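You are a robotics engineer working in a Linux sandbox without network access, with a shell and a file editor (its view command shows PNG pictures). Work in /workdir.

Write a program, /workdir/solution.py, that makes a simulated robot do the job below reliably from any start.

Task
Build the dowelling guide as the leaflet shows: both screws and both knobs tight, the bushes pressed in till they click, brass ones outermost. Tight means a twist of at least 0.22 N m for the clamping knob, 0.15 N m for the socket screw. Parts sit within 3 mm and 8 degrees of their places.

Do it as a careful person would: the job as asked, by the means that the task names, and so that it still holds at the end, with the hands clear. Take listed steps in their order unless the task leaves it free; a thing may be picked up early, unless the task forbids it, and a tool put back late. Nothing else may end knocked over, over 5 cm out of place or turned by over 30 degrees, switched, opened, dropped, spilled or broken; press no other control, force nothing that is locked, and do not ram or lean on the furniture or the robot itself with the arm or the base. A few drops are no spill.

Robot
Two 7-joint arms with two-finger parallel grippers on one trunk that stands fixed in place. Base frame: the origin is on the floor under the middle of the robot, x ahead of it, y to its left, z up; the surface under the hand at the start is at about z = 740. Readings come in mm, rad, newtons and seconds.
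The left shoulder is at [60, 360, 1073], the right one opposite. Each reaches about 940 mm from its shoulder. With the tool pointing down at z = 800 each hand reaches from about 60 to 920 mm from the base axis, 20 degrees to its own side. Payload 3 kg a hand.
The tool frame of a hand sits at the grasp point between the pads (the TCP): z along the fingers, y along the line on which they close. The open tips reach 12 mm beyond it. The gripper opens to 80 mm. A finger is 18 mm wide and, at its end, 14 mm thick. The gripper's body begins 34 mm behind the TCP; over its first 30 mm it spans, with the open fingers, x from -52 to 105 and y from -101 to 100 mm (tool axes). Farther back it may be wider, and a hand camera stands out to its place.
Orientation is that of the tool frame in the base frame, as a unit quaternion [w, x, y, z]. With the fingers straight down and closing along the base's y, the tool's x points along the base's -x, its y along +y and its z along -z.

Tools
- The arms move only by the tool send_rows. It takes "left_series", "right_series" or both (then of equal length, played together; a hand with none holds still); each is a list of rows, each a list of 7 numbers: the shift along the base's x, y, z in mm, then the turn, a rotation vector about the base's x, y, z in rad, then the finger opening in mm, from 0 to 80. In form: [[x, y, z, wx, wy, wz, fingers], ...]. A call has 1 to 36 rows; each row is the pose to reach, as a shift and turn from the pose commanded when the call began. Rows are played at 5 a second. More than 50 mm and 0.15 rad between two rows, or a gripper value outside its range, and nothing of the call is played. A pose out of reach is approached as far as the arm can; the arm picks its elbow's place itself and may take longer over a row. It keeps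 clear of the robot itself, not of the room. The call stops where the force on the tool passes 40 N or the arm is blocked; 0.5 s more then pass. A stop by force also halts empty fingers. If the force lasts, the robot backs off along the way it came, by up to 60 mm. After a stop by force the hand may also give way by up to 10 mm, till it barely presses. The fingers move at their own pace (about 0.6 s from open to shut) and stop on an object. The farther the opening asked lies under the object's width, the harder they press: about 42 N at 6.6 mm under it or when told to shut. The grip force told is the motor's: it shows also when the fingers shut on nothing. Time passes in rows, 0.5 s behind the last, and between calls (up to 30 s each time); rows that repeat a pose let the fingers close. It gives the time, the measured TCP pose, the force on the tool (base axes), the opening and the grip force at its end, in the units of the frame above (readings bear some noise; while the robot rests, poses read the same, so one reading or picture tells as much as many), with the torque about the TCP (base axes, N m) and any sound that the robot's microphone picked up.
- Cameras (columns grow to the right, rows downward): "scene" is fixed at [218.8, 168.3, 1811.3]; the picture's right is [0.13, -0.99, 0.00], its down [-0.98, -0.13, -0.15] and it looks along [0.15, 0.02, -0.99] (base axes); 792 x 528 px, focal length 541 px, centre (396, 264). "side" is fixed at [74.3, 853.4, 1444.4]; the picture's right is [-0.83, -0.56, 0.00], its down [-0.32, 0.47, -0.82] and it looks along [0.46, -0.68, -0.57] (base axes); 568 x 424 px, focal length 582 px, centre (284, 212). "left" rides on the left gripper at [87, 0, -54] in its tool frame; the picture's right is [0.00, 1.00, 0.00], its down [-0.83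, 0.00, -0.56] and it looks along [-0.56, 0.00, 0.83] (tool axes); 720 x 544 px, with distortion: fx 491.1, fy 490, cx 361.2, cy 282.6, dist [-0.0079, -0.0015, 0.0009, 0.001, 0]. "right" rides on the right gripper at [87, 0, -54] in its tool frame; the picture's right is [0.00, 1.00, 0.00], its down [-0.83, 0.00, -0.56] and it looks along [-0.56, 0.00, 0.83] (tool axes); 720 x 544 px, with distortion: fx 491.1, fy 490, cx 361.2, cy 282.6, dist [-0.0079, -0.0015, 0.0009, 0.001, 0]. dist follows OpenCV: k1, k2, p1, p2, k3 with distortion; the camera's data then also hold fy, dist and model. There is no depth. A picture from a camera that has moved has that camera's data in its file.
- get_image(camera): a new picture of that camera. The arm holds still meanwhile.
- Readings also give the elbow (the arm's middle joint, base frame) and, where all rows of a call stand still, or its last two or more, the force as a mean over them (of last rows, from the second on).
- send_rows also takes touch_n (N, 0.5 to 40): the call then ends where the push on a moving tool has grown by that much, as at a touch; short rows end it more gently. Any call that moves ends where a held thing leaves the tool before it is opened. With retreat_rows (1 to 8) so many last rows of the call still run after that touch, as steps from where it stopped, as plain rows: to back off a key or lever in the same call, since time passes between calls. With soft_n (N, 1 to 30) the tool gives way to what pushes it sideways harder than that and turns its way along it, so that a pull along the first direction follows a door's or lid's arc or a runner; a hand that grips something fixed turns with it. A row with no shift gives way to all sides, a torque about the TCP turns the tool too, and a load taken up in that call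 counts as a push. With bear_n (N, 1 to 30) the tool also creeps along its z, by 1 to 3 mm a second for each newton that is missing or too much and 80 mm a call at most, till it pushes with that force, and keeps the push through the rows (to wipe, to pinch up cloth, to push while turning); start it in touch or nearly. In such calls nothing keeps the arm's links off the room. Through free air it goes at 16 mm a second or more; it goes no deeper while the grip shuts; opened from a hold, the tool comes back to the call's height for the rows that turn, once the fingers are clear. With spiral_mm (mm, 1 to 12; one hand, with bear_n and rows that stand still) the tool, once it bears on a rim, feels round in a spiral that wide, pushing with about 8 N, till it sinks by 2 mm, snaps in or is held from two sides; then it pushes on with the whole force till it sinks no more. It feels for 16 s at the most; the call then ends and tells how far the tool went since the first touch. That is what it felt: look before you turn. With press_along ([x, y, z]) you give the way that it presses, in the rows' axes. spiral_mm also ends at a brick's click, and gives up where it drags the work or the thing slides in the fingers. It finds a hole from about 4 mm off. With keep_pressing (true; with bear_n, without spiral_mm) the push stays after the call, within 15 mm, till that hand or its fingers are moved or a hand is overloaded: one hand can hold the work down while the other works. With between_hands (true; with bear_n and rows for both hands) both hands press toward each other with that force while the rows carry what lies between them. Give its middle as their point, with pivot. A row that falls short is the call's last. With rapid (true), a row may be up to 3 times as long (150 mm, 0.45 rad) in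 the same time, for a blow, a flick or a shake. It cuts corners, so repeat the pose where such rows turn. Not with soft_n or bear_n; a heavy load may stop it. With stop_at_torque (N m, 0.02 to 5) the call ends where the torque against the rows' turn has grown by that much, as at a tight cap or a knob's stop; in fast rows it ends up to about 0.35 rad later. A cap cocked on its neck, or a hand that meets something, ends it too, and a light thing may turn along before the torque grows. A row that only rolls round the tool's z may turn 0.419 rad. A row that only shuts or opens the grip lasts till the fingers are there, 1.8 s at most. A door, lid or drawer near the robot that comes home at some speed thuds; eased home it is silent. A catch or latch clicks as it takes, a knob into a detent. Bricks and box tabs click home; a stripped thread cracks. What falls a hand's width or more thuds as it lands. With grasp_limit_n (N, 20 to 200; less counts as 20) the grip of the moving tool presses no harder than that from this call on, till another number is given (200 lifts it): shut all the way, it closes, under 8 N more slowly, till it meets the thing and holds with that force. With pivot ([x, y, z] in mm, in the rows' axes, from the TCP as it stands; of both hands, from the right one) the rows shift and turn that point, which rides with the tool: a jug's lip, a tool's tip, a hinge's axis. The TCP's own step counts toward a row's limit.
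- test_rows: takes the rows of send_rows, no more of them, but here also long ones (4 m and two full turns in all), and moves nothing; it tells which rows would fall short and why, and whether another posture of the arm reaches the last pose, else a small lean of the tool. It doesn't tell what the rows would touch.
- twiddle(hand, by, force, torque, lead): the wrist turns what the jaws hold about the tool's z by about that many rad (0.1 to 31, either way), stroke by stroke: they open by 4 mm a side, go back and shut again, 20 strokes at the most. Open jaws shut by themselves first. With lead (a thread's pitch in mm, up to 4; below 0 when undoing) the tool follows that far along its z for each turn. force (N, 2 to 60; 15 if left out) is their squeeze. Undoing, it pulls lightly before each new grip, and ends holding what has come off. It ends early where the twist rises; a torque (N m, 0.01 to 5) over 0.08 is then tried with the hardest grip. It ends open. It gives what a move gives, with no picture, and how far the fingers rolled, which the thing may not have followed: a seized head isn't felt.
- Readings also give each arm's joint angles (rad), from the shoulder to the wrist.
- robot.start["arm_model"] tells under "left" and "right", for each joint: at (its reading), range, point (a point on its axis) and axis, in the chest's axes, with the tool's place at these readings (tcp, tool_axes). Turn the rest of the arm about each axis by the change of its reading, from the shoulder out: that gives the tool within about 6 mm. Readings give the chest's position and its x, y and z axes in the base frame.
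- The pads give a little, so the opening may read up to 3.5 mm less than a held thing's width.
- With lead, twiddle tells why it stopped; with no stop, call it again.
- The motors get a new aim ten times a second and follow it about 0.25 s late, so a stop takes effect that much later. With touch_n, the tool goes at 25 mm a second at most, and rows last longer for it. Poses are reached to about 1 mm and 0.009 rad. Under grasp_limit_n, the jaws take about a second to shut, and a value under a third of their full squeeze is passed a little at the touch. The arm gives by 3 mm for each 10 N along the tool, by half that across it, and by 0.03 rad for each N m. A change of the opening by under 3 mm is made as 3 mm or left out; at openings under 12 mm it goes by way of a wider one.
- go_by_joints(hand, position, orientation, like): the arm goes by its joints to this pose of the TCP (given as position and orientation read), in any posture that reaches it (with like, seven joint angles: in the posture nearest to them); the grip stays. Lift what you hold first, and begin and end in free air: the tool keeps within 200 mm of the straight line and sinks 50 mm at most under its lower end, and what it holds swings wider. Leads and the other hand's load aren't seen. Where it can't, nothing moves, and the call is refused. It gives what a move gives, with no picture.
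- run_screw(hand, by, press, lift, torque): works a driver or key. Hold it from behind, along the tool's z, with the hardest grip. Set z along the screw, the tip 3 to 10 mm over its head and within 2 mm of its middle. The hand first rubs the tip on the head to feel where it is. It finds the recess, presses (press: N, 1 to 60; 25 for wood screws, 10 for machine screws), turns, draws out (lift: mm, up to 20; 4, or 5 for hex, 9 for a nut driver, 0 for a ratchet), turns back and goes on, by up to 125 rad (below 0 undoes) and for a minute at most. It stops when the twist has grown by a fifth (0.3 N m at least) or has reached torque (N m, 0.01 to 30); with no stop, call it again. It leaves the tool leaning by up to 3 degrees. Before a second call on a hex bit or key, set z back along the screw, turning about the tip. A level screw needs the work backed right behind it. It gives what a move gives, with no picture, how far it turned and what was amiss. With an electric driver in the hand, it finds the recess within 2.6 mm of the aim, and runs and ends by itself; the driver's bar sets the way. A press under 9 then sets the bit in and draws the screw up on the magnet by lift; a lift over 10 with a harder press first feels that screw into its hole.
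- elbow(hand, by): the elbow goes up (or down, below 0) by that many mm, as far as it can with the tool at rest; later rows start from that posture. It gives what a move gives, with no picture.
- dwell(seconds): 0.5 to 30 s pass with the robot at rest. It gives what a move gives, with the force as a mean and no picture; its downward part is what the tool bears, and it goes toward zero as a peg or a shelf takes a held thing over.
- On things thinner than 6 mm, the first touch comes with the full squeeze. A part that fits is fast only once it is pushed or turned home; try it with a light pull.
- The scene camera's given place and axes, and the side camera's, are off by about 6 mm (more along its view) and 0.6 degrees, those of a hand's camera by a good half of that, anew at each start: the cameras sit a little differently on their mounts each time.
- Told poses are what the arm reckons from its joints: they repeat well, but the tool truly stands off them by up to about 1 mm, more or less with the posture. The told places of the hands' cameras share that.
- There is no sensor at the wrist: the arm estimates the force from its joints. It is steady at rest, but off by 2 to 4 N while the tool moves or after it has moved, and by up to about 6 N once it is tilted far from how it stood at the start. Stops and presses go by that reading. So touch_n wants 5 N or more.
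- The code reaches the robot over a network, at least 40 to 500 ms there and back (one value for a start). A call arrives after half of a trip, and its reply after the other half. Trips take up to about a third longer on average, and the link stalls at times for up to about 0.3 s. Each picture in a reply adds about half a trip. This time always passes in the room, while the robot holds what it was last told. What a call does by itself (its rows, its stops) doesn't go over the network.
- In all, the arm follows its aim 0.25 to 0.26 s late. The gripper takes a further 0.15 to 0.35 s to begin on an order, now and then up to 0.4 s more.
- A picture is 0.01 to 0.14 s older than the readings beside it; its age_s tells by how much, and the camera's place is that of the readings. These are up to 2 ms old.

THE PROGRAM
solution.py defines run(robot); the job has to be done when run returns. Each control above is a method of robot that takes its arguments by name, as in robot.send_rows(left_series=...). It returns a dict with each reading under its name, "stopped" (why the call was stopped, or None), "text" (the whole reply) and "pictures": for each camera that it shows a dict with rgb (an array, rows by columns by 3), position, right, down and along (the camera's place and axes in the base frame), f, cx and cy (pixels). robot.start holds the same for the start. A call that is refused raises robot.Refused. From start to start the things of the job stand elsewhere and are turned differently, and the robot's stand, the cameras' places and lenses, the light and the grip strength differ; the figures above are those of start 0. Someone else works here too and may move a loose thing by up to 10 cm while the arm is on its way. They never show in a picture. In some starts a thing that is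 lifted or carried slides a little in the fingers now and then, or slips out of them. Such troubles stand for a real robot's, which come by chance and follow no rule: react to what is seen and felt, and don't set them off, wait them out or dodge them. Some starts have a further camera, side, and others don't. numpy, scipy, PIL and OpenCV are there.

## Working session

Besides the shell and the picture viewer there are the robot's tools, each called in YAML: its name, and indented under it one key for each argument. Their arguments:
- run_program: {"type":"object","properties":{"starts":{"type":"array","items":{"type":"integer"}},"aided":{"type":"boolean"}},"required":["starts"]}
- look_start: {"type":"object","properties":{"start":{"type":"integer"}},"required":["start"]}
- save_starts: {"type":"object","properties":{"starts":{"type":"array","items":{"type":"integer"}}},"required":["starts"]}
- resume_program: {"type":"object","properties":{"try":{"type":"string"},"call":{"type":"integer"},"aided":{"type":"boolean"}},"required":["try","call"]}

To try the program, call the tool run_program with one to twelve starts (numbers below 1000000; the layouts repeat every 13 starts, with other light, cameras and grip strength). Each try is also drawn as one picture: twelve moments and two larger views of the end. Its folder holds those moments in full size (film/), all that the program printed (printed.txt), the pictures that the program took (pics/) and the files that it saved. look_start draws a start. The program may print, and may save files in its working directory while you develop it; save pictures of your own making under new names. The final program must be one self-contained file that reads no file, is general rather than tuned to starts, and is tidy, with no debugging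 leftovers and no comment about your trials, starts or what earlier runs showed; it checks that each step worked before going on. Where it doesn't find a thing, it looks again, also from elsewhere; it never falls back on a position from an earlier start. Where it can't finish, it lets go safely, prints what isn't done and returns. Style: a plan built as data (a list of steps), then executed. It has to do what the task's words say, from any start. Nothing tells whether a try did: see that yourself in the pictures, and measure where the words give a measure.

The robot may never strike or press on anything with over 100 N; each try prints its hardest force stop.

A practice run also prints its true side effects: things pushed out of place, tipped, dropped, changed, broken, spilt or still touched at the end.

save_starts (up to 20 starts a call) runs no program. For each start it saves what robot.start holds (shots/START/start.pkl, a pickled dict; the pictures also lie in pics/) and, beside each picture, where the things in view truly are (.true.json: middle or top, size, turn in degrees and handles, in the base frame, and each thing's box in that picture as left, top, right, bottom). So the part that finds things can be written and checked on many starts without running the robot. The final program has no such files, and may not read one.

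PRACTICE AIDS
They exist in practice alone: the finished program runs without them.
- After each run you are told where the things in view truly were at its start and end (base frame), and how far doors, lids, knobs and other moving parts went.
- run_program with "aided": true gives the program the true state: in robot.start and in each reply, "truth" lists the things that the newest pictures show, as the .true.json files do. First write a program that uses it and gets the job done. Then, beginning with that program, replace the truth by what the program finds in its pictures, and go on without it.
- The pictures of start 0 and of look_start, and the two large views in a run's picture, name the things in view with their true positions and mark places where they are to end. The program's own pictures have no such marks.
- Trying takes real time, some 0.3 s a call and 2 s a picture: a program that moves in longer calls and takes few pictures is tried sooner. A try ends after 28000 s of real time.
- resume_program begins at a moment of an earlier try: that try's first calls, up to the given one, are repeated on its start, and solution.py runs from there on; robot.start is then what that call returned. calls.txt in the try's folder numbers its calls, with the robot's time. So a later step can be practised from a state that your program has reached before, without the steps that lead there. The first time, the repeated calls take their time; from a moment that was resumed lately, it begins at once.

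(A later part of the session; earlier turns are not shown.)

```bash
cd /workdir; cat src/g_find.py src/h_hand.py
```

```text
# ---------------------------------------------------------------- finding things

SURE, LIKELY = 0.8, 0.65    # merits at which a search ends, and under which a thing is not believed


def merit(kind, pose, views, others):
    """How well edges and colour bear out that the thing is there: about 1 if it is."""
    points, matches = pose(kind.shape.sample), []
    for view in views:
        showing = ~kind.shape.hides(kind.shape.sample, pose.inv()(view.pose.p)) & shown(points, view, others)
        if showing.any():
            matches.extend(kind.paint.match(view.tints(points[showing])))
    return agreement(kind.shape, pose, views, others) / kind.clarity * min(1, sum(matches) / (0.35 * len(matches) + 1))


def facing(views, point, most=4):
    """Some of the views that show the point, from directions as different as can be."""
    left = sorted((view for view in views if view.sees(point[None], 20)[0]), key=lambda view: view.depth(point))
    chosen = left[:1]
    while len(chosen) < min(most, len(left)):
        chosen.append(max(left, key=lambda view: min(angle(view.pose.p - point, other.pose.p - point) for other in chosen)))
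    return chosen


def attitudes(kind, tilt, yaw):
    """The ways that a thing may be turned at this tilt. A long one is known to lie at about the yaw."""
    step = min(15.0, 230 / kind.shape.radius)
    if kind.shape.radius > 40:
        yaws, spins = [yaw + flip + off for flip in (0, 180) for off in np.arange(-5, 5.1, step)], [0]
    else:
        yaws = np.linspace(0, 360, 1 + int(360 / step * np.sin(np.radians(tilt))), endpoint=False)
        spins = np.arange(0, kind.period, step) if kind.period else [0]
    return [turn(Z, yaw) @ turn(Y, tilt) @ turn(Z, spin) for yaw in yaws for spin in spins]


def settle(kind, pose, views, ground, others, slack=3.0):
    """Fit a thing to the views; if it turns out to stand flat on the ground, make use of that."""
    lean = 12 if kind.tumbles else 2 if kind.grips else 0.01
    pose = fit(kind.shape, pose, views, (slack, slack, 2 if kind.grips else 0.01, lean, lean, 10), (6, 4, 3, 2), others)
    if kind.grips and min(pose.tilt, 180 - pose.tilt) < 5:
        flat = pose.turned(swing(pose.axis, Z * np.sign(pose.axis[2])), pose(kind.shape.middle))
        drop = ground.gap(flat(kind.shape.sample), 1)
        if abs(drop) < 2.5:
            return fit(kind.shape, flat.shifted(-drop * Z), views, (2, 2, 0.01, 0.01, 0.01, 5), (3, 2), others)
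    return pose


def search(kind, place, yaw, tilts, views, ground, others):
    """The best pose, and its merit, for a thing whose spot lies within about 10 mm of the place."""
    shape = kind.shape
    views = facing(views, place)
    if len(views) < 2:
        return 0.0, None
    around = ground.at(place + np.pad(lattice(*[np.linspace(-25, 25, 7)] * 2), ((0, 0), (0, 0), (0, 1))))
    levels = np.arange(around.min(), around.max() + 1.6, 3)[:12] if kind.grips else [np.median(around)]
    if kind is KEY:
        levels = np.r_[levels, TABLE + 14]
    shifts = lattice(np.arange(-10, 11, 2), np.arange(-10, 11, 2), np.subtract(levels, levels[0])).reshape(-1, 3)
    anchor = 104 * Z if kind is KEY else shape.middle
    maps, guesses = [EdgeMap(view, place, shape.radius + np.linalg.norm(anchor - shape.middle) + 20) for view in views], []
    for R in (R for tilt in tilts for R in attitudes(kind, tilt, yaw)):
        pose = Pose((*(place - R @ anchor)[:2], levels[0] - (shape.sample @ R[2]).min()), R)
        total, count = np.zeros(len(shifts)), 10
        for view, edges in zip(views, maps):
            _, pixels, normals = outline(shape, pose, view)
            total += edges.total(pixels, normals, view.project(pose(anchor) + shifts) - view.project(pose(anchor)))
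            count += len(pixels)
        guesses.append((total.max() / count, pose.shifted(shifts[total.argmax()])))
    poses = [settle(kind, pose, views, ground, others) for _, pose in sorted(guesses, key=lambda guess: -guess[0])[:3]]
    return max(((merit(kind, pose, views, others), pose) for pose in poses), key=lambda found: found[0])


def peaks(share, weight, width, length, most):
    """Where a map (cells of 2 mm) shows a patch of this size: how clearly, the cell, and the patch's yaw."""
    border = 4 + 0.1 * width
    ticks = np.arange(-int(np.hypot(width, length) / 4 + border), int(np.hypot(width, length) / 4 + border) + 1) * 2.0
    yaws, responses = np.arange(0, 180, max(4, 400 // length) if length > width else 180), []
    for yaw in yaws:
        x, y = np.moveaxis(np.abs(lattice(ticks, ticks) @ turn(Z, yaw)[:2, :2]), -1, 0)
        outside = np.maximum(x - width / 2, y - length / 2) if length > width else np.hypot(x, y) - width / 2
        core, ring = outside <= 0, (outside > 2) & (outside <= 2 + border)
        responses.append(cv2.filter2D(share.astype(np.float32), -1, core / core.sum() - ring / ring.sum()))
    best, found = np.max(responses, 0) * weight, []
    while len(found) < most and best.max() > 0.08:
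        cell = np.unravel_index(best.argmax(), best.shape)
        found.append((best[cell], cell, yaws[np.argmax([response[cell] for response in responses])]))
        cv2.circle(best, cell[::-1], int(4 + length / 5), 0, -1)
    return found


class Survey:
    """Brings the world up to date from pairs of views that cover the work place."""

    def __init__(self, world, pairs):
        self.world, self.views = world, [view for pair in pairs for view in pair]
        self.plan = Relief.ground_plan(2)
        points = np.vstack([stereo(*pair) for pair in pairs])
        self.sheets = leaning_sheets(points)
        scan = Relief()
        scan.add(points[(points[:, 2] < TABLE + 200) & (points[:, 2] > TABLE)])
        self.scan = cv2.medianBlur(cv2.dilate(scan.heights, np.ones((2, 2))), 5)

    def run(self, kinds):
        """Tells the kinds of which some are missing."""
        world = self.world
        world.clutter = self.sheets
        known, world.things = world.things, [thing for thing in world.things if thing.seated or thing.kind not in kinds]
        for thorough in (False, True):
            for kind in kinds:
                if len(world.all(kind)) < kind.count:
                    self.find(kind, [thing for thing in known if thing not in world.things], thorough)
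        explained = cv2.dilate(world.relief().heights, disc(8))
        world.clutter = np.maximum(self.sheets, np.where(self.scan > explained + 9, self.scan, 0)).astype(np.float32)
        return [kind for kind in kinds if len(world.all(kind)) < kind.count]

    def painted(self, spot, surface):
        """For each cell of the surface: the share of the views that show the spot's colour there."""
        points, total, count = np.dstack([self.plan, surface]), 0.2, 0.3
        for view in self.views:
            seen = view.sees(points)
            total, count = total + seen * np.abs(spot.hole - spot.paint.match(view.tints(points))), count + seen
        return total / count

    def hints(self, kind, ground, thorough):
        """Places and yaws where the thing may be: patches of its colour, and bumps that nothing explains."""
        floor, tops = ground.at(self.plan), self.world.relief().at(self.plan, 3)
        weight = 1.0 * (self.sheets[::2, ::2] <= TABLE) * (tops < floor + 8)
        for board in self.world.all(BOARD):
            weight *= np.where((np.abs((self.plan - board.pose.p[:2]) @ board.pose.R[:2, :2]) < (230, 270)).all(-1), 1, 0.6)
        spot, most = kind.spot, kind.count + (5 if thorough else 2)
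        found = [(clarity, cell, height, yaw) for height in spot.heights
                 for clarity, cell, yaw in peaks(self.painted(spot, floor + height), weight, spot.width, spot.length, most)]
        if thorough and kind.tumbles:
            bumps, size = np.clip((self.scan[::2, ::2] - tops) / 12, 0, 1), 1.3 * kind.shape.radius
            found += [(0.5 * clarity, cell, 10, yaw) for clarity, cell, yaw in peaks(bumps, weight, size, size, 3)]
        places = []
        for _, cell, height, yaw in sorted(found, key=lambda hint: -hint[0]):
            place = np.r_[self.plan[cell], floor[cell] + height]
            if len(places) < most and all(np.linalg.norm(place - other) > 9 for other in places):
                places.append(place)
                yield place, yaw

    def find(self, kind, strays, thorough):
        world, ground, found = self.world, self.world.ground(), []
        tilts = kind.all_tilts if thorough else kind.tilts
        for place, yaw in self.hints(kind, ground, thorough):
            found.append(search(kind, place, yaw, tilts, self.views, ground, world.beside()))
            if sum(worth > SURE for worth, _ in found) + len(world.all(kind)) >= kind.count:
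                break
        for worth, pose in sorted(found, key=lambda entry: -entry[0]):
            if worth > (LIKELY if thorough else SURE) and len(world.all(kind)) < kind.count and self.vacant(kind, pose):
                thing = next((stray for stray in strays if stray.kind is kind and not kind.tumbles), Thing(kind, pose))
                world.update(thing, pose)
                world.things.append(thing)

    def vacant(self, kind, pose):
        points = pose(kind.shape.sample) + 2 * Z
        return all(other.shape.contains(other.pose.inv()(points)).mean() < 0.2
                   and np.linalg.norm(other.middle - pose(kind.shape.middle)) > 7 for other in self.world.beside())


# ---------------------------------------------------------------- hands

DOWN = np.diag([-1.0, 1.0, -1.0])   # fingers down, camera on the robot's side
TIP, PAD, PALM = 12.0, -6.5, -34.5  # along the tool's z: the finger tips, the pads' rear edge, the gripper's body


class Trouble(Exception):
    """A step did not go as planned."""


def upright(yaw):
    return turn(Z, yaw) @ DOWN


def backed(pose, distance):
    return pose.shifted(-distance * pose.axis)


def viewpoint(target, distance, yaw, lean):
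    """The tool pose from which the hand camera shows the target a little above its picture's middle."""
    R = turn(Z, yaw) @ turn(Y, lean) @ DOWN
    return Pose(target - R @ CAMERA(distance * unit([0, -0.1, 1])), R)


class Hand:
    """One arm with its gripper and camera. `load` is the thing that it holds, `grasp` its pose in the tool frame."""

    def __init__(self, robot, readings, name):
        self.robot, self.readings, self.name = robot, readings, name
        self.side = 1 if name == "left" else -1
        self.shoulder = np.add(readings["chest position"], robot.start["arm_model"][name]["point"][0])
        self.mount, self.bias, self.white = np.zeros(6), np.zeros(3), np.array([0.11, 0.23, 5.2])
        self.opening = min(self.width, 80.0)
        self.load, self.grasp, self.load_width = None, None, 0.0
        self.clicks = 0
        self.home = Pose((360, 470 * self.side, 1000), DOWN)

    @property
    def pose(self):
        w, x, y, z = self.readings[self.name + "_orientation"]
        return Pose(self.readings[self.name + "_position"] + self.bias, Rotation.from_quat([x, y, z, w]).as_matrix())

    @property
    def width(self):
        return float(self.readings[self.name + "_grip_width"])

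    @property
    def twist(self):
        return float(self.readings[self.name + "_torque"][2])

    def mid_yaw(self, p):
        """The yaw at which the last joint stands in the middle of its range."""
        return heading(p - self.shoulder) - 45 * self.side

    def yaw(self, pose):
        R, middle = pose.R @ DOWN, self.mid_yaw(pose.p)
        return middle + wrap(heading((R[0, 0] + R[1, 1], R[1, 0] - R[0, 1])) - middle)

    def effort(self, pose):
        """A cost for how near the pose is to the arm's limits."""
        reach = np.linalg.norm(pose.p - 210 * pose.axis - self.shoulder)
        wound = abs(self.yaw(pose) - self.mid_yaw(pose.p))
        return np.inf if reach > 760 or wound > 148 else 0.02 * max(0, reach - 520) + 4 * (wound / 148) ** 4

    def between(self, a, b, step):
        """Poses from a to b, turning the way that the wrist allows."""
        lean_a, lean_b = (rotvec(swing(-Z, pose.axis)) for pose in (a, b))
        yaw_a, yaw_b = self.yaw(a), self.yaw(b)
        if np.linalg.norm(rotvec(b.R @ a.R.T)) < 0.3:
            yaw_b = yaw_a + wrap(yaw_b - yaw_a)
        sweep = np.linalg.norm(lean_b - lean_a) + abs(np.radians(yaw_b - yaw_a))
        count = max(1, int(np.ceil(max(np.linalg.norm(b.p - a.p) / step, sweep / 0.135))))
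        return [Pose(a.p + t * (b.p - a.p), rot(lean_a + t * (lean_b - lean_a)) @ upright(yaw_a + t * (yaw_b - yaw_a)))
                for t in np.arange(1, count + 1) / count]

    def rows(self, poses):
        now = self.pose
        return [[float(v) for v in (*(pose.p - now.p), *rotvec(pose.R @ now.R.T), self.opening)] for pose in poses]

    def call(self, control, **arguments):
        """Use a control of the robot; what the hand holds goes along."""
        reply = getattr(self.robot, control)(**arguments)
        self.readings.update(reply)
        self.clicks += any(sound in reply["text"] for sound in ("snap", "click"))
        if self.load:
            self.load.pose = self.pose @ self.grasp
            if self.width < 0.5 * self.load_width:
                lost, self.load = self.load, None
                raise Trouble(f"the {lost.kind.name} slipped out of the {self.name} hand")
        return reply

    def play(self, poses, **options):
        """Send the poses as rows. Tells why they ended early, if they did."""
        while poses:
            reply = self.call("send_rows", **{self.name + "_series": self.rows(poses[:36])}, **options)
            poses = poses[36:]
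            if reply["stopped"] or "out of reach" in reply["text"]:
                return reply["stopped"] or "out of reach"
        return None

    def go(self, *legs):
        """Move through free air. Each leg is a pose and the length of the rows towards it."""
        goal = legs[-1][0]
        for _ in range(2):
            starts = [self.pose] + [pose for pose, _ in legs]
            stop = self.play([pose for start, leg in zip(starts, legs) for pose in self.between(start, *leg)] + [goal])
            if stop:
                break
            if np.linalg.norm(self.pose.p - goal.p) < 2 and np.linalg.norm(rotvec(self.pose.R @ goal.R.T)) < 0.02:
                return
            legs = [(goal, 8)]
        raise Trouble(f"the {self.name} hand did not get to its place: {stop or 'it stays off its aim'}")

    def feel(self, goal, force=7, step=5):
        """Move slowly to the goal, or till something pushes back twice. Tells whether something did."""
        for _ in range(2):
            if not self.play(self.between(self.pose, goal, step) + [goal], touch_n=force):
                return False
        return True

    def fingers(self, opening):
        self.opening = float(np.clip(opening, 0, 80))
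        self.play([self.pose])

    def look(self):
        return View(self.robot.get_image(camera=self.name)["pictures"][self.name], self)
```

```bash
cd /workdir; cat src/i_grasp.py; cat scratch/dev.py scratch/mk.sh
```

```text
# ---------------------------------------------------------------- choosing how to hold things

BODY = np.array([((-25, -101, -46), (25, 101, PALM)), ((-32, -103, -110), (32, 103, -46)), ((-53, -18, -86), (-28, 18, -44)),
                 ((30, -17, -72), (106, 17, -41)), ((-52, -52, -250), (52, 52, -110))], float)     # boxes in the tool frame


def finger_boxes(width, opening):
    """The room that the fingers pass through between that width and that opening."""
    return np.array([np.sort([(-half, side * width / 2, rear), (half, side * (opening / 2 + thickness), front)], axis=0)
                     for side in (1, -1)
                     for half, thickness, rear, front in ((9, 14, -8, TIP), (9.7, 19, -20, -8), (10.5, 26, PALM, -20))])


def box_skins(boxes, spacing):
    """Points on the boxes' sides and front faces."""
    skins = []
    for low, high in boxes:
        points = lattice(*(np.linspace(a, b, 2 + int((b - a) / step)) for a, b, step in zip(low, high, spacing))).reshape(-1, 3)
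        skins.append(points[(points[:, :2] == low[:2]).any(1) | (points == high).any(1)])
    return np.vstack(skins)


def box_distance(points, boxes):
    beyond = np.maximum(boxes[:, None, 0] - points, points - boxes[:, None, 1])
    return float(np.linalg.norm(np.maximum(beyond, 0), axis=2).min())


BODY_SKIN = box_skins(BODY, (10, 10, 22))


@cache
def finger_skin(width, opening):
    return box_skins(finger_boxes(width, opening), (3.1, 3.1, 6.5))


def has_room(relief, R, places, width, opening, margin, sparse=1):
    """For each of the TCP's places: whether the hand stays clear of the relief."""
    fingers, body = (places[..., None, :] + skin[::sparse] @ R.T for skin in (finger_skin(width, opening), BODY_SKIN))
    return (relief.gap(fingers, margin) > 0.6) & (relief.gap(body, margin + 4) > 1.5 * margin)


def roomiest(relief, tool, width, extra=0):
    """How far the fingers can open round a thing of that width, and a cost for how tight that is."""
    for cost, play, margin in ((0, 12, 4), (3, 8, 2.5), (7, 5, 1.5)):
        if has_room(relief, tool.R, tool.p, width, width + play + extra, margin):
            return cost, width + play + extra
    return np.inf, None


@dataclass(frozen=True, eq=False)
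class Holds:
    """The ways to take a grip from one direction: the tool's rotation, and its places with their costs, in the
    frame of the grip, whose x is the line on which the jaws close."""
    grip: Grip
    frames: list
    R: np.ndarray
    places: np.ndarray
    costs: np.ndarray


@cache
def holds(kind):
    found = []
    for grip in kind.grips:
        middle = (grip.low + grip.high) / 2 * Z
        turns = [turn(Z, side) for side in grip.sides] or [turn(Y, 90), turn(Y, -90)]
        frames = [Pose(middle + slide * Y, R) for slide in sorted(grip.slides, key=abs) for R in turns]
        height = grip.high - grip.low if grip.sides else grip.span
        patch = lattice([0], np.linspace(-0.5, 0.5, 9) * grip.span, np.linspace(-0.5, 0.5, 21) * height).reshape(-1, 3)
        for swivel in np.arange(0, 360, 7.5):
            R = turn(X, swivel) @ np.column_stack([Y, X, -Z])
            touch, skin = patch @ R, frames[0].inv()(kind.shape.skin[::3]) @ R
            wide = skin[np.abs(skin[:, 1]) > grip.width / 2 + 1]
            places, costs = [], []
            for u, depth in lattice(np.arange(-12.5, 13, 2.5), np.arange(1.3, 25)).reshape(-1, 2):
                v = TIP - depth - touch[:, 2].min()
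                x, z = touch[:, 0] + u, touch[:, 2] + v
                on = (np.abs(x) <= 9) & (z >= PAD) & (z <= TIP)
                if (on.mean() >= 0.2 and not ((np.abs(wide[:, 0] + u) < 10.8) & (wide[:, 2] + v < TIP + 1.5)).any()
                        and not ((np.abs(skin[:, 0] + u) < 30) & (skin[:, 2] + v < PALM + 4)).any()):
                    bite, spare = TIP - z[on].mean(), skin[:, 2].max() + v - TIP
                    places.append(-R @ (u, 0, v))
                    costs.append(8 * (1 - on.mean()) + 0.4 * abs(x[on].mean()) + 0.1 * abs(u)
                                 + 1.5 * max(0, 5 - bite) + 0.1 * abs(bite - 8) + 0.8 * max(0, 3 - spare))
            if places:
                order = np.argsort(costs)
                found.append(Holds(grip, frames, R, np.array(places)[order], np.array(costs)[order]))
    return found


@dataclass
class Move:
    """A hand's pose for taking or putting a thing, its opening there, and a cost for how awkward that is.
    `held` is the tool's pose in the thing's frame while the fingers are shut on it, `width` apart."""
    cost: float = np.inf
    hand: Hand = None
    tool: Pose = None
    held: Pose = None
    opening: float = None
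    width: float = None


def cheapest(moves):
    return min(moves, key=lambda move: move.cost, default=Move())


def picking(relief, hands, thing, wanted, onward, shunned, bound):
    """The best way to take a thing with a wanted tool rotation (in the thing's frame) at a cost under the bound.
    onward(hand, tool in the thing's frame, width) is the cost of going on from there."""
    options, best, known = [], Move(bound), {}
    for group in holds(thing.kind):
        for frame in group.frames:
            local = frame.R @ group.R
            if not wanted(local) or (thing.pose.R @ local)[2, 2] > -0.5:
                continue
            for skew in (0, -8, 8, -16, 16):
                tool = Pose(thing.pose(frame.p), thing.pose.R @ local @ turn(X, skew))
                lean = 180 - tool.tilt
                cost = 0.15 * lean + 0.35 * abs(skew) + 0.1 * abs(frame.p[1]) + 6 * sum(angle(tool.R[:, 1], y) < 20 for y in shunned)
                options += [(cost + hand.effort(tool), hand, group, frame, tool, skew) for hand in hands if lean < 48]
    for cost, hand, group, frame, tool, skew in sorted(options, key=lambda option: option[0] + option[2].costs[0]):
        if cost + group.costs[0] >= best.cost:
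            break
        width, extra = group.grip.width, abs(skew) // 2
        places = tool.p + group.places @ group.R @ tool.R.T
        for k in np.flatnonzero(has_room(relief, tool.R, places, width, width + 5 + extra, 1.5, sparse=7)):
            if cost + group.costs[k] >= best.cost:
                break
            tightness, opening = roomiest(relief, Pose(places[k], tool.R), width, extra)
            if cost + group.costs[k] + tightness < best.cost:
                key, held = (hand, group, k, frame.p[1]), frame @ Pose(group.places[k], group.R)
                if key not in known:
                    known[key] = onward(hand, held, width)
                total = cost + group.costs[k] + tightness + known[key]
                best = cheapest([best, Move(total, hand, Pose(places[k], tool.R), held, opening, width)])
    return best


def putting(relief, hand, goals, held, width, most_lean):
    """The best of the goals for a thing in whose frame the tool stands at `held`."""
    tools = [(0.3 * (180 - tool.tilt) + hand.effort(tool), tool) for tool in (goal @ held for goal in goals)
             if 180 - tool.tilt <= most_lean]
    best = Move()
    for cost, tool in sorted(tools, key=lambda entry: entry[0]):
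        if cost < best.cost:
            tightness, opening = roomiest(relief, tool, width)
            best = cheapest([best, Move(cost + tightness, hand, tool, held, opening, width)])
    return best


def hands_apart(given, given_width, taken, taken_width):
    """Whether two hands, at these poses, can come to a thing and leave it without touching each other."""
    fingers, boxes = finger_skin(taken_width, taken_width + 10), finger_boxes(given_width, given_width + 10)
    for come, leave in ((0, 0), (15, 0), (0, 15), (40, 0), (0, 40), (80, 0), (0, 80)):
        local = backed(given, leave).inv() @ backed(taken, come)
        if (box_distance(local(fingers), boxes) < 2 or box_distance(local(fingers[::3]), BODY) < 6
                or box_distance(local(BODY_SKIN), np.vstack([boxes, BODY])) < 8):
            return False
    return True


def meeting(giver, taker, given, taken):
    """A cost and a pose in the air for a thing that passes between two hands, whose poses in its frame are told."""
    place, spread, options = np.array([440.0, 0, 950]), angle(given.axis, taken.axis) / 2, [(np.inf, None)]
    for swivel in (0, -18, 18, -32, 32):
        across = turn(Z, swivel) @ Y * np.sin(np.radians(spread)) * giver.side
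        down = -Z * np.cos(np.radians(spread))
        start = swing(given.axis, down - across)
        rolls = [turn(down - across, roll) @ start for roll in range(0, 360, 10)]
        for R in (R for R in rolls if angle(R @ taken.axis, down + across) < 12):
            pose = Pose(place - R @ (given.p + taken.p) / 2, R)
            options.append((0.1 * abs(swivel) + giver.effort(pose @ given) + taker.effort(pose @ taken), pose))
    return min(options, key=lambda option: option[0])


def passing(giver, given, width, takes):
    """The best of the other hand's takes, with the pose in the air at which it comes about."""
    best = Move()
    for take in takes:
        if take.cost < best.cost and angle(given.axis, take.held.axis) > 72 and hands_apart(given, width, take.held, take.width):
            cost, air = meeting(giver, take.hand, given, take.held)
            if take.cost + cost < best.cost:
                best = replace(take, cost=take.cost + cost, tool=air @ take.held)
    return best


def straight_takes(relief, hand, kind, goals):
    """The ways for a hand to hold a thing along its axis such that it can put it at one of the goals."""
    takes = []
    for group in holds(kind):
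        if abs(group.R[2, 2]) > 0.999 and group.grip.sides:
            for place, cost in zip(group.places, group.costs):
                tool, width = Pose(place, group.R), group.grip.width
                if abs(place[1]) < 1 and putting(relief, hand, goals, group.frames[0] @ tool, width, 2).tool:
                    takes += [Move(cost + 0.1 * abs(frame.p[1]), hand, None, frame @ tool, width + 10, width)
                              for frame in group.frames[::1 if kind.period else 2]]
    return sorted(takes, key=lambda take: take.cost)


# ---- development helpers
import pickle, time, traceback, builtins
np.set_printoptions(suppress=True, linewidth=200, precision=1)
cv2.setNumThreads(1)
_F=open('trace.txt','w')
def note(*a):
    builtins.print(*a,file=_F); _F.flush()
def print(*a):
    builtins.print(*a); note('PRINT',*a)
NAMES={'work board':'board','base':'guide base','stand':'stand','washer rest':'rest','guide plate':'blue','stop bar':'stop bar','hex key':'hex key','knob':'knob','socket screw':'socket screw','washer':'wide washer','brass bush':'brass','steel bush':'steel','spacer':'spacer'}
class Spy:
    def __init__(s, robot):
        s.r=robot; s.start=robot.start; s.Refused=robot.Refused; s.st=dict(robot.start); s.truth=robot.start.get('truth'); s.n=0; s.cell=None; s.tag=''; s.pics=open('log.pkl','wb'); s.np=0
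    def __getattr__(s,name):
        f=getattr(s.r,name)
        def g(**kw):
            r=f(**kw); s.n+=1
            if r.get('truth') is not None: s.truth=r['truth']
            if name=='get_image':
                pic=dict(r['pictures'][kw['camera']]); pic['png']=cv2.imencode('.jpg',pic.pop('rgb'),[1,97,cv2.IMWRITE_JPEG_SAMPLING_FACTOR,cv2.IMWRITE_JPEG_SAMPLING_FACTOR_444])[1]
                h=s.cell.hands[kw['camera']=='right']
                fr=[x.name for x in traceback.extract_stack()[-3:-2]]
                pickle.dump(dict(n=s.n,tag=fr[0],cam=kw['camera'],pic=pic,truth=r.get('truth'),cal=(h.mount,h.bias,h.white),world=dump(s.cell),st={k:v for k,v in s.st.items() if k not in('pictures','text','truth','arm_model')}),s.pics); s.pics.flush()
                note(f'   #{s.n} pic {s.np} {kw["camera"]} {fr[0]}'); s.np+=1
                return r
            extra=[l[:150] for l in r['text'].split('\n') if not l.startswith(('t:','left_','right_','chest','stops so far','left joints','right joints'))]
            s.st.update(r)
            hs=[kw['hand']] if 'hand' in kw else [h for h in('left','right') if h+'_series' in kw] or ['left','right']
            o={k:(round(v,2) if isinstance(v,float) else v) for k,v in kw.items() if not k.endswith('_series') and k!='hand'}
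            for h in hs[:1]:
                note(f"   #{s.n} {r['t']} {name[:4]} {h[0]} {len(kw.get(h+'_series',[]))} {o or ''} p{r[h+'_position']} F{r[h+'_force']} T{r[h+'_torque'][2]} w{r[h+'_grip_width']}",extra or '')
            return r
        return g
    def err(s,th):
        c=[t for t in s.truth or [] if NAMES[th.kind.name] in t['name']]
        if not c: return ''
        t=min(c,key=lambda t:np.linalg.norm(t['centre']-th.middle)); return f"err{th.middle-t['centre']} yaw {t['yaw']} tilt {t['tilt']}"
def dump(cell):
    return [(t.kind.name,t.pose.p,t.pose.R,t.seated,[h.name for h in cell.hands if h.load is t]) for t in cell.world.things]
def say(th): return f"{th.kind.name} {th.middle} yaw {th.pose.yaw:.1f} tilt {th.pose.tilt:.1f} {SPY.err(th)}"
_merit=merit; MERITS=[]
def merit(*a):
    m=_merit(*a); MERITS.append(round(float(m),2)); return m
def _wrap(name,tell):
    f=getattr(Cell,name)
    def g(self,*a,**k):
        t=time.process_time(); n=len(MERITS); pre=a[0].middle if a and isinstance(a[0],Thing) else None
        try: r=f(self,*a,**k)
        except Trouble: note(name,'RAISED',MERITS[n:][-6:]); raise
        note(name,tell(self,r,*a),'' if pre is None else f'moved {a[0].middle-pre}',MERITS[n:][-6:] or '',f'cpu {time.process_time()-t:.1f}'); return r
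    setattr(Cell,name,g)
def _mv(m): return f"cost {m.cost:.1f} {m.hand.name} p{m.tool.p} lean {180-m.tool.tilt:.0f} yaw {m.hand.yaw(m.tool):.0f} held{m.held.p} psi {180-m.held.tilt:.0f} w {m.width} o {m.opening}" if m.tool else 'NONE'
_wrap('refit',lambda c,r,th,*a:f'{r} {say(th)}')
_wrap('inspect',lambda c,r,th:f'{r} {say(th)}')
_wrap('refit_load',lambda c,r,h,v:f'{say(h.load)} grasp {h.grasp(h.load.shape.middle)} rot {angle(h.grasp.axis,-Z):.1f}')
_wrap('plan_pick',lambda c,r,*a:_mv(r))
_wrap('plan_put',lambda c,r,*a:_mv(r))
_wrap('hand_over',lambda c,r,g,t:_mv(t))
_wrap('set_aside',lambda c,r,*a:'')
_wrap('calibrate',lambda c,r:[(h.mount[:3],np.degrees(h.mount[3:]),h.bias,h.white.round(2).tolist()) for h in c.hands])
_wrap('survey',lambda c,r:'\n      '.join(['']+[say(t) for t in c.world.things]))
def save_state(cell,done):
    pickle.dump(dict(done=done,n=SPY.n,world=dump(cell),clutter=cell.world.clutter[::1].astype(np.float16),centre=cell.centre,surveys=cell.surveys,key=getattr(cell,'key_seat',None) and cell.key_seat.yaw,
        hands=[(h.mount,h.bias,h.white,h.opening,h.load_width,None if h.load is None else (h.grasp.p,h.grasp.R)) for h in cell.hands]),open(f'state{done}.pkl','wb'))
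def load_state(cell,path):
    S=pickle.load(open(path,'rb')); KN={k.name:k for k in KINDS}
    cell.world.clutter=S['clutter'].astype(np.float32); cell.centre=S['centre']; cell.surveys=S['surveys']; cell.key_seat=Seat(KEY,STAND,(0,65,2),20,lean=3,yaw=S['key'])
    for h,(h.mount,h.bias,h.white,h.opening,h.load_width,g) in zip(cell.hands,S['hands']): h.grasp=g and Pose(*g)
    for n,p,R,seated,held in S['world']:
        cell.world.things.append(Thing(KN[n],Pose(p,R),seated))
        for h in cell.hands:
            if h.name in held: h.load=cell.world.things[-1]
    SPY.n=S['n']; return S['done']
RESUME=None; UNTIL=99
_attempt=attempt; _run=run
def run(robot):
    global SPY,attempt
    T0=time.time(); SPY=Spy(robot); first=0
    if RESUME:
        SPY.start=dict(robot.start); SPY.start.update(robot.dwell(seconds=0.5)); SPY.start.setdefault('arm_model',{'left':{'point':[[60,360,0]]},'right':{'point':[[60,-360,0]]}}); SPY.st.update(SPY.start)
    init=Cell.__init__
    def init2(self,r):
        nonlocal first
        init(self,r); SPY.cell=self
        if RESUME: first=load_state(self,RESUME); SPY.n+=1
    Cell.__init__=init2; count=[0]
    def attempt(cell,title,*a):
        k=count[0]; count[0]+=1
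        if k<first or k>=UNTIL: return True
        note(f'STEP {k} {title} call {SPY.n} t {SPY.st["t"]} real {time.time()-T0:.0f}')
        if k: save_state(cell,k)
        r=_attempt(cell,title,*a)
        if k+1==UNTIL: save_state(cell,k+1)
        return r
    try: _run(SPY)
    except Exception: print(traceback.format_exc()[-1500:])
    builtins.print(f'calls {SPY.n} sim {SPY.st["t"]} real {time.time()-T0:.0f} cpu {time.process_time():.0f}')
#!/bin/bash
# usage: mk.sh ['python line']   (development build)
cd /workdir; cat src/*.py scratch/dev.py > solution.py; echo -e "$1" >> solution.py; python3 -m py_compile solution.py
```

```bash
cd /workdir; cat src/j_cell.py
```

```text
# ---------------------------------------------------------------- the robot at its work place

CRUISE = TABLE + 112    # the fingers, and what they carry, travel above this level


@dataclass(frozen=True)
class Seat:
    """Where a part goes, in the frame of its anchor. It is guided over the last `entry` mm of its way down, and
    in once it is within `play` of the place. The hand may lean by `lean` degrees, and lets go `drop` mm early."""
    kind: Kind
    anchor: Kind
    place: tuple
    entry: float
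    play: float = 3.0
    lean: float = 23.0
    drop: float = 0.0
    yaw: float = None

    def pose(self, world):
        return world.the(self.anchor).pose @ Pose(self.place, turn(Z, self.yaw or 0))

    def goals(self, world, rise=0.0):
        pose = self.pose(world).shifted((self.drop + rise) * Z)
        return [pose @ likeness for likeness in self.kind.likenesses()] if self.yaw is None else [pose]


def nearest_turn(poses, pose):
    return max(poses, key=lambda other: np.trace(other.R @ pose.R.T))


class Cell:
    """Looks, moves, takes things and puts them down."""

    def __init__(self, robot):
        readings = dict(robot.start)
        self.hands = [Hand(robot, readings, name) for name in ("left", "right")]
        self.world, self.centre, self.surveys = World(), None, 0
        self.shunned = []   # closing directions of the grips that failed in this step

    def other(self, hand):
        return self.hands[hand is self.hands[0]]

    def relief(self, *without):
        return self.world.relief(*without, *(hand.load for hand in self.hands))

    # ------------------------------------------------------------ moving

    def together(self, *goals):
        """Move both hands at once, high above the table."""
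        paths = [hand.between(hand.pose, goal, 45) for hand, goal in zip(self.hands, goals)]
        count = max(map(len, paths)) + 1
        for first in range(0, count, 36):
            rows = {hand.name + "_series": hand.rows((path + path[-1:] * count)[first:min(count, first + 36)])
                    for hand, path in zip(self.hands, paths)}
            if self.hands[0].call("send_rows", **rows)["stopped"]:
                raise Trouble("a hand met something on its way")

    def travel(self, hand, goal, opening=None, alone=True):
        """Up, across at a level that clears everything, and down to the goal."""
        other = self.other(hand)
        if alone and np.linalg.norm(other.pose.p - other.home.p) > 30:
            self.travel(other, other.home, alone=False)
        relief, start = self.relief(), hand.pose
        outer = hand.width if opening is None else max(hand.width, opening)
        points = np.vstack([BODY_SKIN, finger_skin(0, round(outer))[::3]] + [hand.grasp(hand.load.shape.sample) for _ in [hand.load] if _])
        for level in np.arange(CRUISE, CRUISE + 300, 8):
            ends = [Pose((*pose.p[:2], max(pose.p[2], level)), pose.R) for pose in (start, goal)]
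            swept = np.array([pose(points) for pose in [ends[0]] + hand.between(*ends, 20)])
            if swept[..., 2].min() >= CRUISE and relief.gap(swept, 12).min() > 10:
                break
        else:
            raise Trouble(f"the {hand.name} hand has no free way")
        if ends[0].p[2] > start.p[2] + 1 and opening is not None:
            hand.go((ends[0], 25))
        if opening is not None:
            hand.opening = opening
        hand.go(*[(ends[0], 25)] * bool(ends[0].p[2] > hand.pose.p[2] + 2), (ends[1], 42),
                *[(goal, 12)] * bool(ends[1].p[2] > goal.p[2]))

    def park(self):
        for hand in sorted(self.hands, key=lambda hand: -hand.pose.p[2]):
            self.travel(hand, hand.home, alone=False)

    # ------------------------------------------------------------ looking

    def find_plate(self, views):
        """The rough pose of the blue plate, from views that all show it."""
        points = np.pad(Relief.ground_plan(2), ((0, 0), (0, 0), (0, 1)), constant_values=TABLE + 22)
        share = np.mean([view.sees(points) * BLUE.match(view.tints(points)) for view in views], axis=0) ** 2
        for clarity, cell, yaw in peaks(share, 1, 40, 208, 1):
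            if clarity > 0.15:
                return Pose(points[cell] - 10 * Z, turn(Z, yaw))
        return None

    def calibrate(self):
        """Work out, from views of the blue plate, how each camera sits and how the two arms' readings differ."""
        for hand in self.hands:
            hand.opening = 20.0
        for x, y in ((0, 0), (0, 130), (0, -130), (90, 0), (-60, 0)):
            self.together(*(Pose((390 + x, y + 200 * hand.side, 1100), turn(Z, -35 * hand.side) @ turn(Y, 5) @ DOWN)
                            for hand in self.hands))
            firsts = [hand.look() for hand in self.hands]
            if rough := self.find_plate(firsts):
                break
        else:
            raise Trouble("the blue plate is not to be seen")
        plates, slack = [], (20, 20, 0.1, 0.01, 0.01, 5)
        for hand, first in zip(self.hands, firsts):
            views = []
            for ahead, aside, distance, yaw, lean in ((0, 0, 230, 50, 5), (20, 0, 250, 0, 30), (-20, 130, 320, -20, 22),
                                                      (40, 0, 240, -90, 0), (40, 0, 250, -140, 25)):
                pose = viewpoint(rough.p + (ahead, aside * hand.side, 10), distance, yaw * hand.side, lean)
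                self.together(*(pose if one is hand else one.home for one in self.hands))
                views.append(hand.look())
            plate = self.find_plate(views) or rough
            plate = fit(PLATE.shape, plate, views, slack, (28, 20, 14, 10, 6, 4, 3, 2), calibrate=True)
            first.remount(views[0].mount)
            plate = fit(PLATE.shape, plate, views + [first], slack, (8, 6, 4, 3, 2, 2, 2), calibrate=True)
            if min(agreement(PLATE.shape, plate, [view]) for view in views) < 0.5:
                raise Trouble(f"the {hand.name} camera's views of the plate do not agree")
            border = plate(lattice((-45, -35, 35), np.arange(-100, 101, 10), [0]).reshape(-1, 3))
            hand.mount = first.mount
            hand.white = hand.white + np.median(np.vstack([view.tints(border[view.sees(border)]) for view in views]), axis=0)
            plates.append(plate.p)
        for hand, place in zip(self.hands, plates):
            hand.bias = hand.bias + np.mean(plates, axis=0) - place
        self.centre = np.mean(plates, axis=0) + 58 * X

    def survey(self):
        """Look over the whole work place and find all that is not seated. Each time it is from elsewhere."""
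        wanted = [kind for kind in KINDS if self.world.loose(kind) or len(self.world.all(kind)) < kind.count]
        for _ in range(3):
            slant, shift = ((0, 0), (35, 25), (-35, -25), (-15, 40))[self.surveys % 4]
            self.surveys += 1
            pairs = []
            for hand in self.hands[::-1]:
                for ahead, aside in ((10 + 110 * hand.side, 0), (120, 190), (-100, 190))[::1]:
                    pose = viewpoint(self.centre + (ahead + shift, aside * hand.side, 0), 350, slant, 14 if ahead > 0 else 22)
                    pairs.append([])
                    for step in (-25, 25):
                        goal = pose.shifted(step * turn(Z, slant + 30) @ Y)
                        hand.opening = 20.0
                        self.together(*(goal if one is hand else one.home for one in self.hands))
                        pairs[-1].append(hand.look())
            missing = Survey(self.world, pairs).run(wanted)
            for board in self.world.all(BOARD):
                self.centre = board.pose.p + 12 * Z
            if not missing:
                return
        raise Trouble("not to be found: " + ", ".join(kind.name for kind in missing))

    def refit(self, thing, views):
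        """Correct a thing's pose from new views. Tells whether they show it."""
        flat = min(thing.pose.tilt, 180 - thing.pose.tilt) < 0.5 or thing.seated
        slack = (3, 3, 0.01, 0.01, 0.01, 5) if flat else (1.5, 1.5, 0.2, 1, 1, 3)
        others, best = self.world.beside(thing), (0, None)
        for reaches in ((10, 6, 4, 3, 2), (30, 22, 15, 10, 6, 4, 3, 2)):
            if best[0] < SURE:
                pose = fit(thing.shape, thing.pose, views, slack, reaches, others)
                best = max(best, (merit(thing.kind, pose, views, others), pose), key=lambda found: found[0])
        if best[0] > LIKELY:
            self.world.update(thing, best[1])
        return best[0] > LIKELY

    def refit_load(self, hand, view):
        """Correct where the load sits in the fingers."""
        thing, best = hand.load, (0, None)
        for slide in (0, 4, -3, 8):
            if best[0] < SURE:
                pose = fit(thing.shape, thing.pose.shifted(-slide * Z), [view], (0.25, 0.2, 1, 0.3, 2, 0.3),
                           (14, 10, 6, 4, 3, 3), axes=hand.pose.R)
                best = max(best, (merit(thing.kind, pose, [view], ()), pose), key=lambda found: found[0])
        if best[0] < 0.7 * LIKELY:
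            raise Trouble(f"the {thing.kind.name} does not sit in the fingers as it should")
        thing.pose, hand.grasp = best[1], hand.pose.inv() @ best[1]

    def close_views(self, place):
        """Three views of a place from different sides."""
        hand = min(self.hands, key=lambda hand: np.linalg.norm(place - hand.shoulder) - 200 * bool(self.other(hand).load))
        relief, views = self.relief(), []
        for off in (100, 0, -100):
            poses = (viewpoint(place, distance, hand.mid_yaw(place) + off + more, 4)
                     for distance in (190, 230, 280, 340) for more in (0, 25, -25))
            pose = next((pose for pose in poses if has_room(relief, pose.R, pose.p, 0, 80, 10) and hand.effort(pose) < np.inf), None)
            if pose:
                self.travel(hand, pose, None if hand.load else 30)
                views.append(hand.look())
        return views

    def inspect(self, thing):
        """Work out a thing's pose anew from close views. Tells whether it is still about where it was."""
        kind, world = thing.kind, self.world
        place = thing.pose(104 * Z) if kind is KEY else thing.middle
        views, others = self.close_views(place), world.beside(thing)
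        ground = world.relief(thing, *(other for other in others if other.kind.grips and not other.seated))
        pose = settle(kind, thing.pose, views, ground, others)
        best = merit(kind, pose, views, others), pose
        for tilts in (kind.tilts, kind.all_tilts):
            if best[0] < SURE + 0.1:
                best = max(best, search(kind, place, thing.pose.yaw, tilts, views, ground, others), key=lambda found: found[0])
        if best[0] > LIKELY:
            world.update(thing, best[1])
        return best[0] > LIKELY

    # ------------------------------------------------------------ taking

    def plan_pick(self, thing, seat):
        """The best grip on a thing: one that puts it in place, or lets the other hand take over, or sets it aside."""
        relief, goals, kind = self.relief(thing), seat.goals(self.world, -1.2), thing.kind
        takes = cache(lambda hand: straight_takes(relief, self.other(hand), kind, goals))

        def off_axis(R):
            return min(angle(R[:, 2], -Z), angle(R[:, 2], Z) if kind.flips else 180)

        routes = ((0, lambda R: off_axis(R) <= seat.lean, lambda hand, held, width: putting(relief, hand, goals, held, width, seat.lean).cost),
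                  (30, lambda R: angle(R[:, 2], -Z) > 72 or kind.flips, lambda hand, held, width: passing(hand, held, width, takes(hand)).cost),
                  (70, lambda R: True, lambda hand, held, width: 0.1 * off_axis(held.R)))
        best = Move(200)
        for toll, wanted, onward in routes:
            if toll < best.cost:
                move = picking(relief, self.hands, thing, wanted, onward, self.shunned, best.cost - toll)
                best = replace(move, cost=move.cost + toll) if move.tool else best
        return best

    def close_on(self, hand, thing, move):
        """Shut the fingers, which stand about at the move's pose, and check what they find."""
        hand.fingers(0)
        if not move.width - 4.5 < hand.width < move.width + 1.5:
            found = hand.width
            hand.fingers(move.opening)
            raise Trouble(f"the fingers shut to {found:.1f} mm on the {thing.kind.name}")
        off = hand.pose.inv()(move.tool.p) * (1, 0, 1)
        hand.load, hand.grasp, hand.load_width = thing, Pose(off) @ move.held.inv(), hand.width

    def pick(self, seat):
        """Take one of the loose things that go to the seat. Tells the hand that holds it."""
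        place, inspected = seat.pose(self.world).p, []
        for _ in range(5):
            things = sorted(self.world.loose(seat.kind), key=lambda thing: np.linalg.norm(thing.middle - place))
            thing, move = next(((thing, move) for thing in things if (move := self.plan_pick(thing, seat)).tool), (things[0], Move()))
            if thing not in inspected and (thing.pose.tilt > 0.5 or not move.tool or self.shunned):
                inspected.append(thing)
                if not self.inspect(thing):
                    raise Trouble(f"the {seat.kind.name} is no longer where it was")
                continue
            if not move.tool:
                raise Trouble(f"the {seat.kind.name} lies where the fingers cannot get at it")
            hand, was = move.hand, thing.pose
            self.travel(hand, backed(move.tool, 42), move.opening)
            if not self.refit(thing, [hand.look()]):
                raise Trouble(f"the {seat.kind.name} is no longer where it was")
            move.tool = thing.pose @ was.inv() @ move.tool
            if np.linalg.norm(thing.middle - was(thing.shape.middle)) < 3:
                break
        else:
            raise Trouble(f"the {seat.kind.name} does not keep still")
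        self.shunned.append(move.tool.R[:, 1])
        hand.go((backed(move.tool, 30), 8))
        if hand.feel(move.tool):
            if np.linalg.norm(hand.pose.p - move.tool.p) > 3:
                raise Trouble(f"the fingers met something on their way to the {seat.kind.name}")
            hand.play([hand.pose.shifted(0.6 * Z)])
        self.close_on(hand, thing, move)
        hand.go((hand.pose.shifted(24 * Z), 6), (hand.pose.shifted(50 * Z), 13))
        self.refit_load(hand, hand.look())
        self.shunned.pop()
        return hand

    def hand_over(self, giver, take):
        """Pass the giver's load to the other hand."""
        thing, taker = giver.load, take.hand
        self.travel(giver, take.tool @ take.held.inv() @ giver.grasp.inv())
        self.refit_load(giver, giver.look())
        take.tool = thing.pose @ take.held
        self.travel(taker, backed(take.tool, 150), take.opening, alone=False)
        try:
            taker.go((backed(take.tool, 70), 25), (backed(take.tool, 28), 10))
            if taker.feel(take.tool) and np.linalg.norm(taker.pose.p - take.tool.p) > 2.5:
                raise Trouble(f"the hands met in passing the {thing.kind.name}")
            self.close_on(taker, thing, take)
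        except Trouble:
            taker.go((backed(taker.pose, 150), 15))
            raise
        giver.load = None
        giver.fingers(giver.width + 13)
        giver.go((backed(giver.pose, 30), 10), (backed(giver.pose, 150), 30))
        self.travel(giver, giver.home, alone=False)
        self.refit_load(taker, taker.look())

    def plan_put(self, hand, seat):
        return putting(self.relief(), hand, seat.goals(self.world, 1), hand.grasp.inv(), round(hand.load_width + 1), seat.lean + 7)

    def fetch(self, seat):
        """Get a part into a hand such that it can be put at the seat. Tells that hand."""
        for _ in range(6):
            hand = next((hand for hand in self.hands if hand.load), None) or self.pick(seat)
            if self.plan_put(hand, seat).tool:
                return hand
            takes = straight_takes(self.relief(), self.other(hand), seat.kind, seat.goals(self.world, -1.2))
            take = passing(hand, hand.grasp.inv(), round(hand.load_width + 1), takes)
            if take.tool:
                self.hand_over(hand, take)
            else:
                self.set_aside(hand)
        raise Trouble(f"no grip on the {seat.kind.name} will put it in place")

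    # ------------------------------------------------------------ putting

    def let_go(self, hand, opening):
        hand.load = None
        hand.fingers(opening)
        hand.go((hand.pose.shifted(15 * Z), 8), (hand.pose.shifted(45 * Z), 15))

    def set_aside(self, hand):
        """Lay the load down, in a way that it will stay, where the board has the most room."""
        thing, relief, board = hand.load, self.relief(), self.world.the(BOARD).pose
        kind, level = thing.kind, board.p[2] + 12
        room = cv2.distanceTransform((np.abs(relief.at(Relief.ground_plan()) - level) < 1).astype(np.uint8), cv2.DIST_L2, 3)
        places = board(lattice(np.arange(-140, 101, 15), np.arange(-210, 211, 15), [12]).reshape(-1, 3))
        places = sorted(places, key=lambda p: 0.03 * np.linalg.norm(p - thing.middle) - min(room[Relief.cells(p)], 55))
        straight = DOWN @ hand.grasp.R
        rests = [tilt for tilt in kind.tilts + (180,) * kind.flips if abs(tilt - Pose(R=straight).tilt) < 48] or [Pose(R=straight).tilt]
        rest = swing(straight[:, 2], turn(Z, heading(straight[:, 2])) @ turn(Y, rests[0]) @ Z) @ straight
        for place in places[:150]:
            poses = [Pose(place - R @ kind.shape.middle, R) for R in (turn(Z, yaw) @ rest for yaw in range(0, 360, 15))]
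            poses = [pose.shifted((level + 1 - pose(kind.shape.sample)[:, 2].min()) * Z) for pose in poses]
            poses = [pose for pose in poses if relief.gap(pose(kind.shape.sample), 10) > 0]
            move = putting(relief, hand, [pose.shifted(2 * Z) for pose in poses], hand.grasp.inv(), round(hand.load_width + 1), 48)
            if move.tool:
                self.travel(hand, move.tool.shifted(20 * Z))
                hand.feel(move.tool.shifted(-8 * Z))
                return self.let_go(hand, move.opening)
        raise Trouble(f"there is no room to lay the {kind.name} down")

    def aim_at(self, hand, seat, clearance):
        """Bring the load over the seat, by sight, to that height above its entry. Tells the move that seats it."""
        world, move = self.world, self.plan_put(hand, seat)
        if not move.tool:
            raise Trouble(f"the {seat.kind.name} has shifted in the fingers")
        self.travel(hand, move.tool.shifted(max(CRUISE - seat.pose(world).p[2], seat.entry + 25) * Z))
        for look in range(4):
            view, before = hand.look(), move.tool
            self.refit_load(hand, view)
            for kind in dict.fromkeys((STAND if seat.anchor is STAND else BASE, seat.anchor)):
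                if not self.refit(world.the(kind), [view]):
                    raise Trouble(f"the {kind.name} is no longer where it was")
            move.tool = nearest_turn(seat.goals(world), hand.load.pose) @ hand.grasp.inv()
            over = move.tool.shifted((seat.entry + clearance) * Z)
            hand.go(*[(Pose((*over.p[:2], hand.pose.p[2]), over.R), 10)] * (look == 0), (over, 10))
            if look and np.linalg.norm(move.tool.p - before.p) < 1.5:
                break
        return move

    def lower(self, hand, seat):
        """Let the load down into the seat, feeling round where it catches. Tells the opening that frees it."""
        for _ in range(3):
            move = self.aim_at(hand, seat, 5)
            level, spirals = move.tool.p[2], 0
            hand.feel(move.tool.shifted(-(0 if seat.drop else 2) * Z))
            while hand.pose.p[2] > level + seat.play and spirals < 2:
                before, spirals = hand.pose.p[2], spirals + 1
                hand.play([hand.pose] * 3, bear_n=10, spiral_mm=3, press_along=[0, 0, -1])
                if hand.pose.p[2] > level + seat.play:
                    hand.feel(Pose((*hand.pose.p[:2], level - 1), hand.pose.R), force=12)
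                if hand.pose.p[2] > before - 1:
                    break
            if hand.pose.p[2] <= level + seat.play:
                return move.opening
            hand.go((Pose((*hand.pose.p[:2], level + seat.entry + 12), hand.pose.R), 5))
        raise Trouble(f"the {seat.kind.name} does not go in")
```

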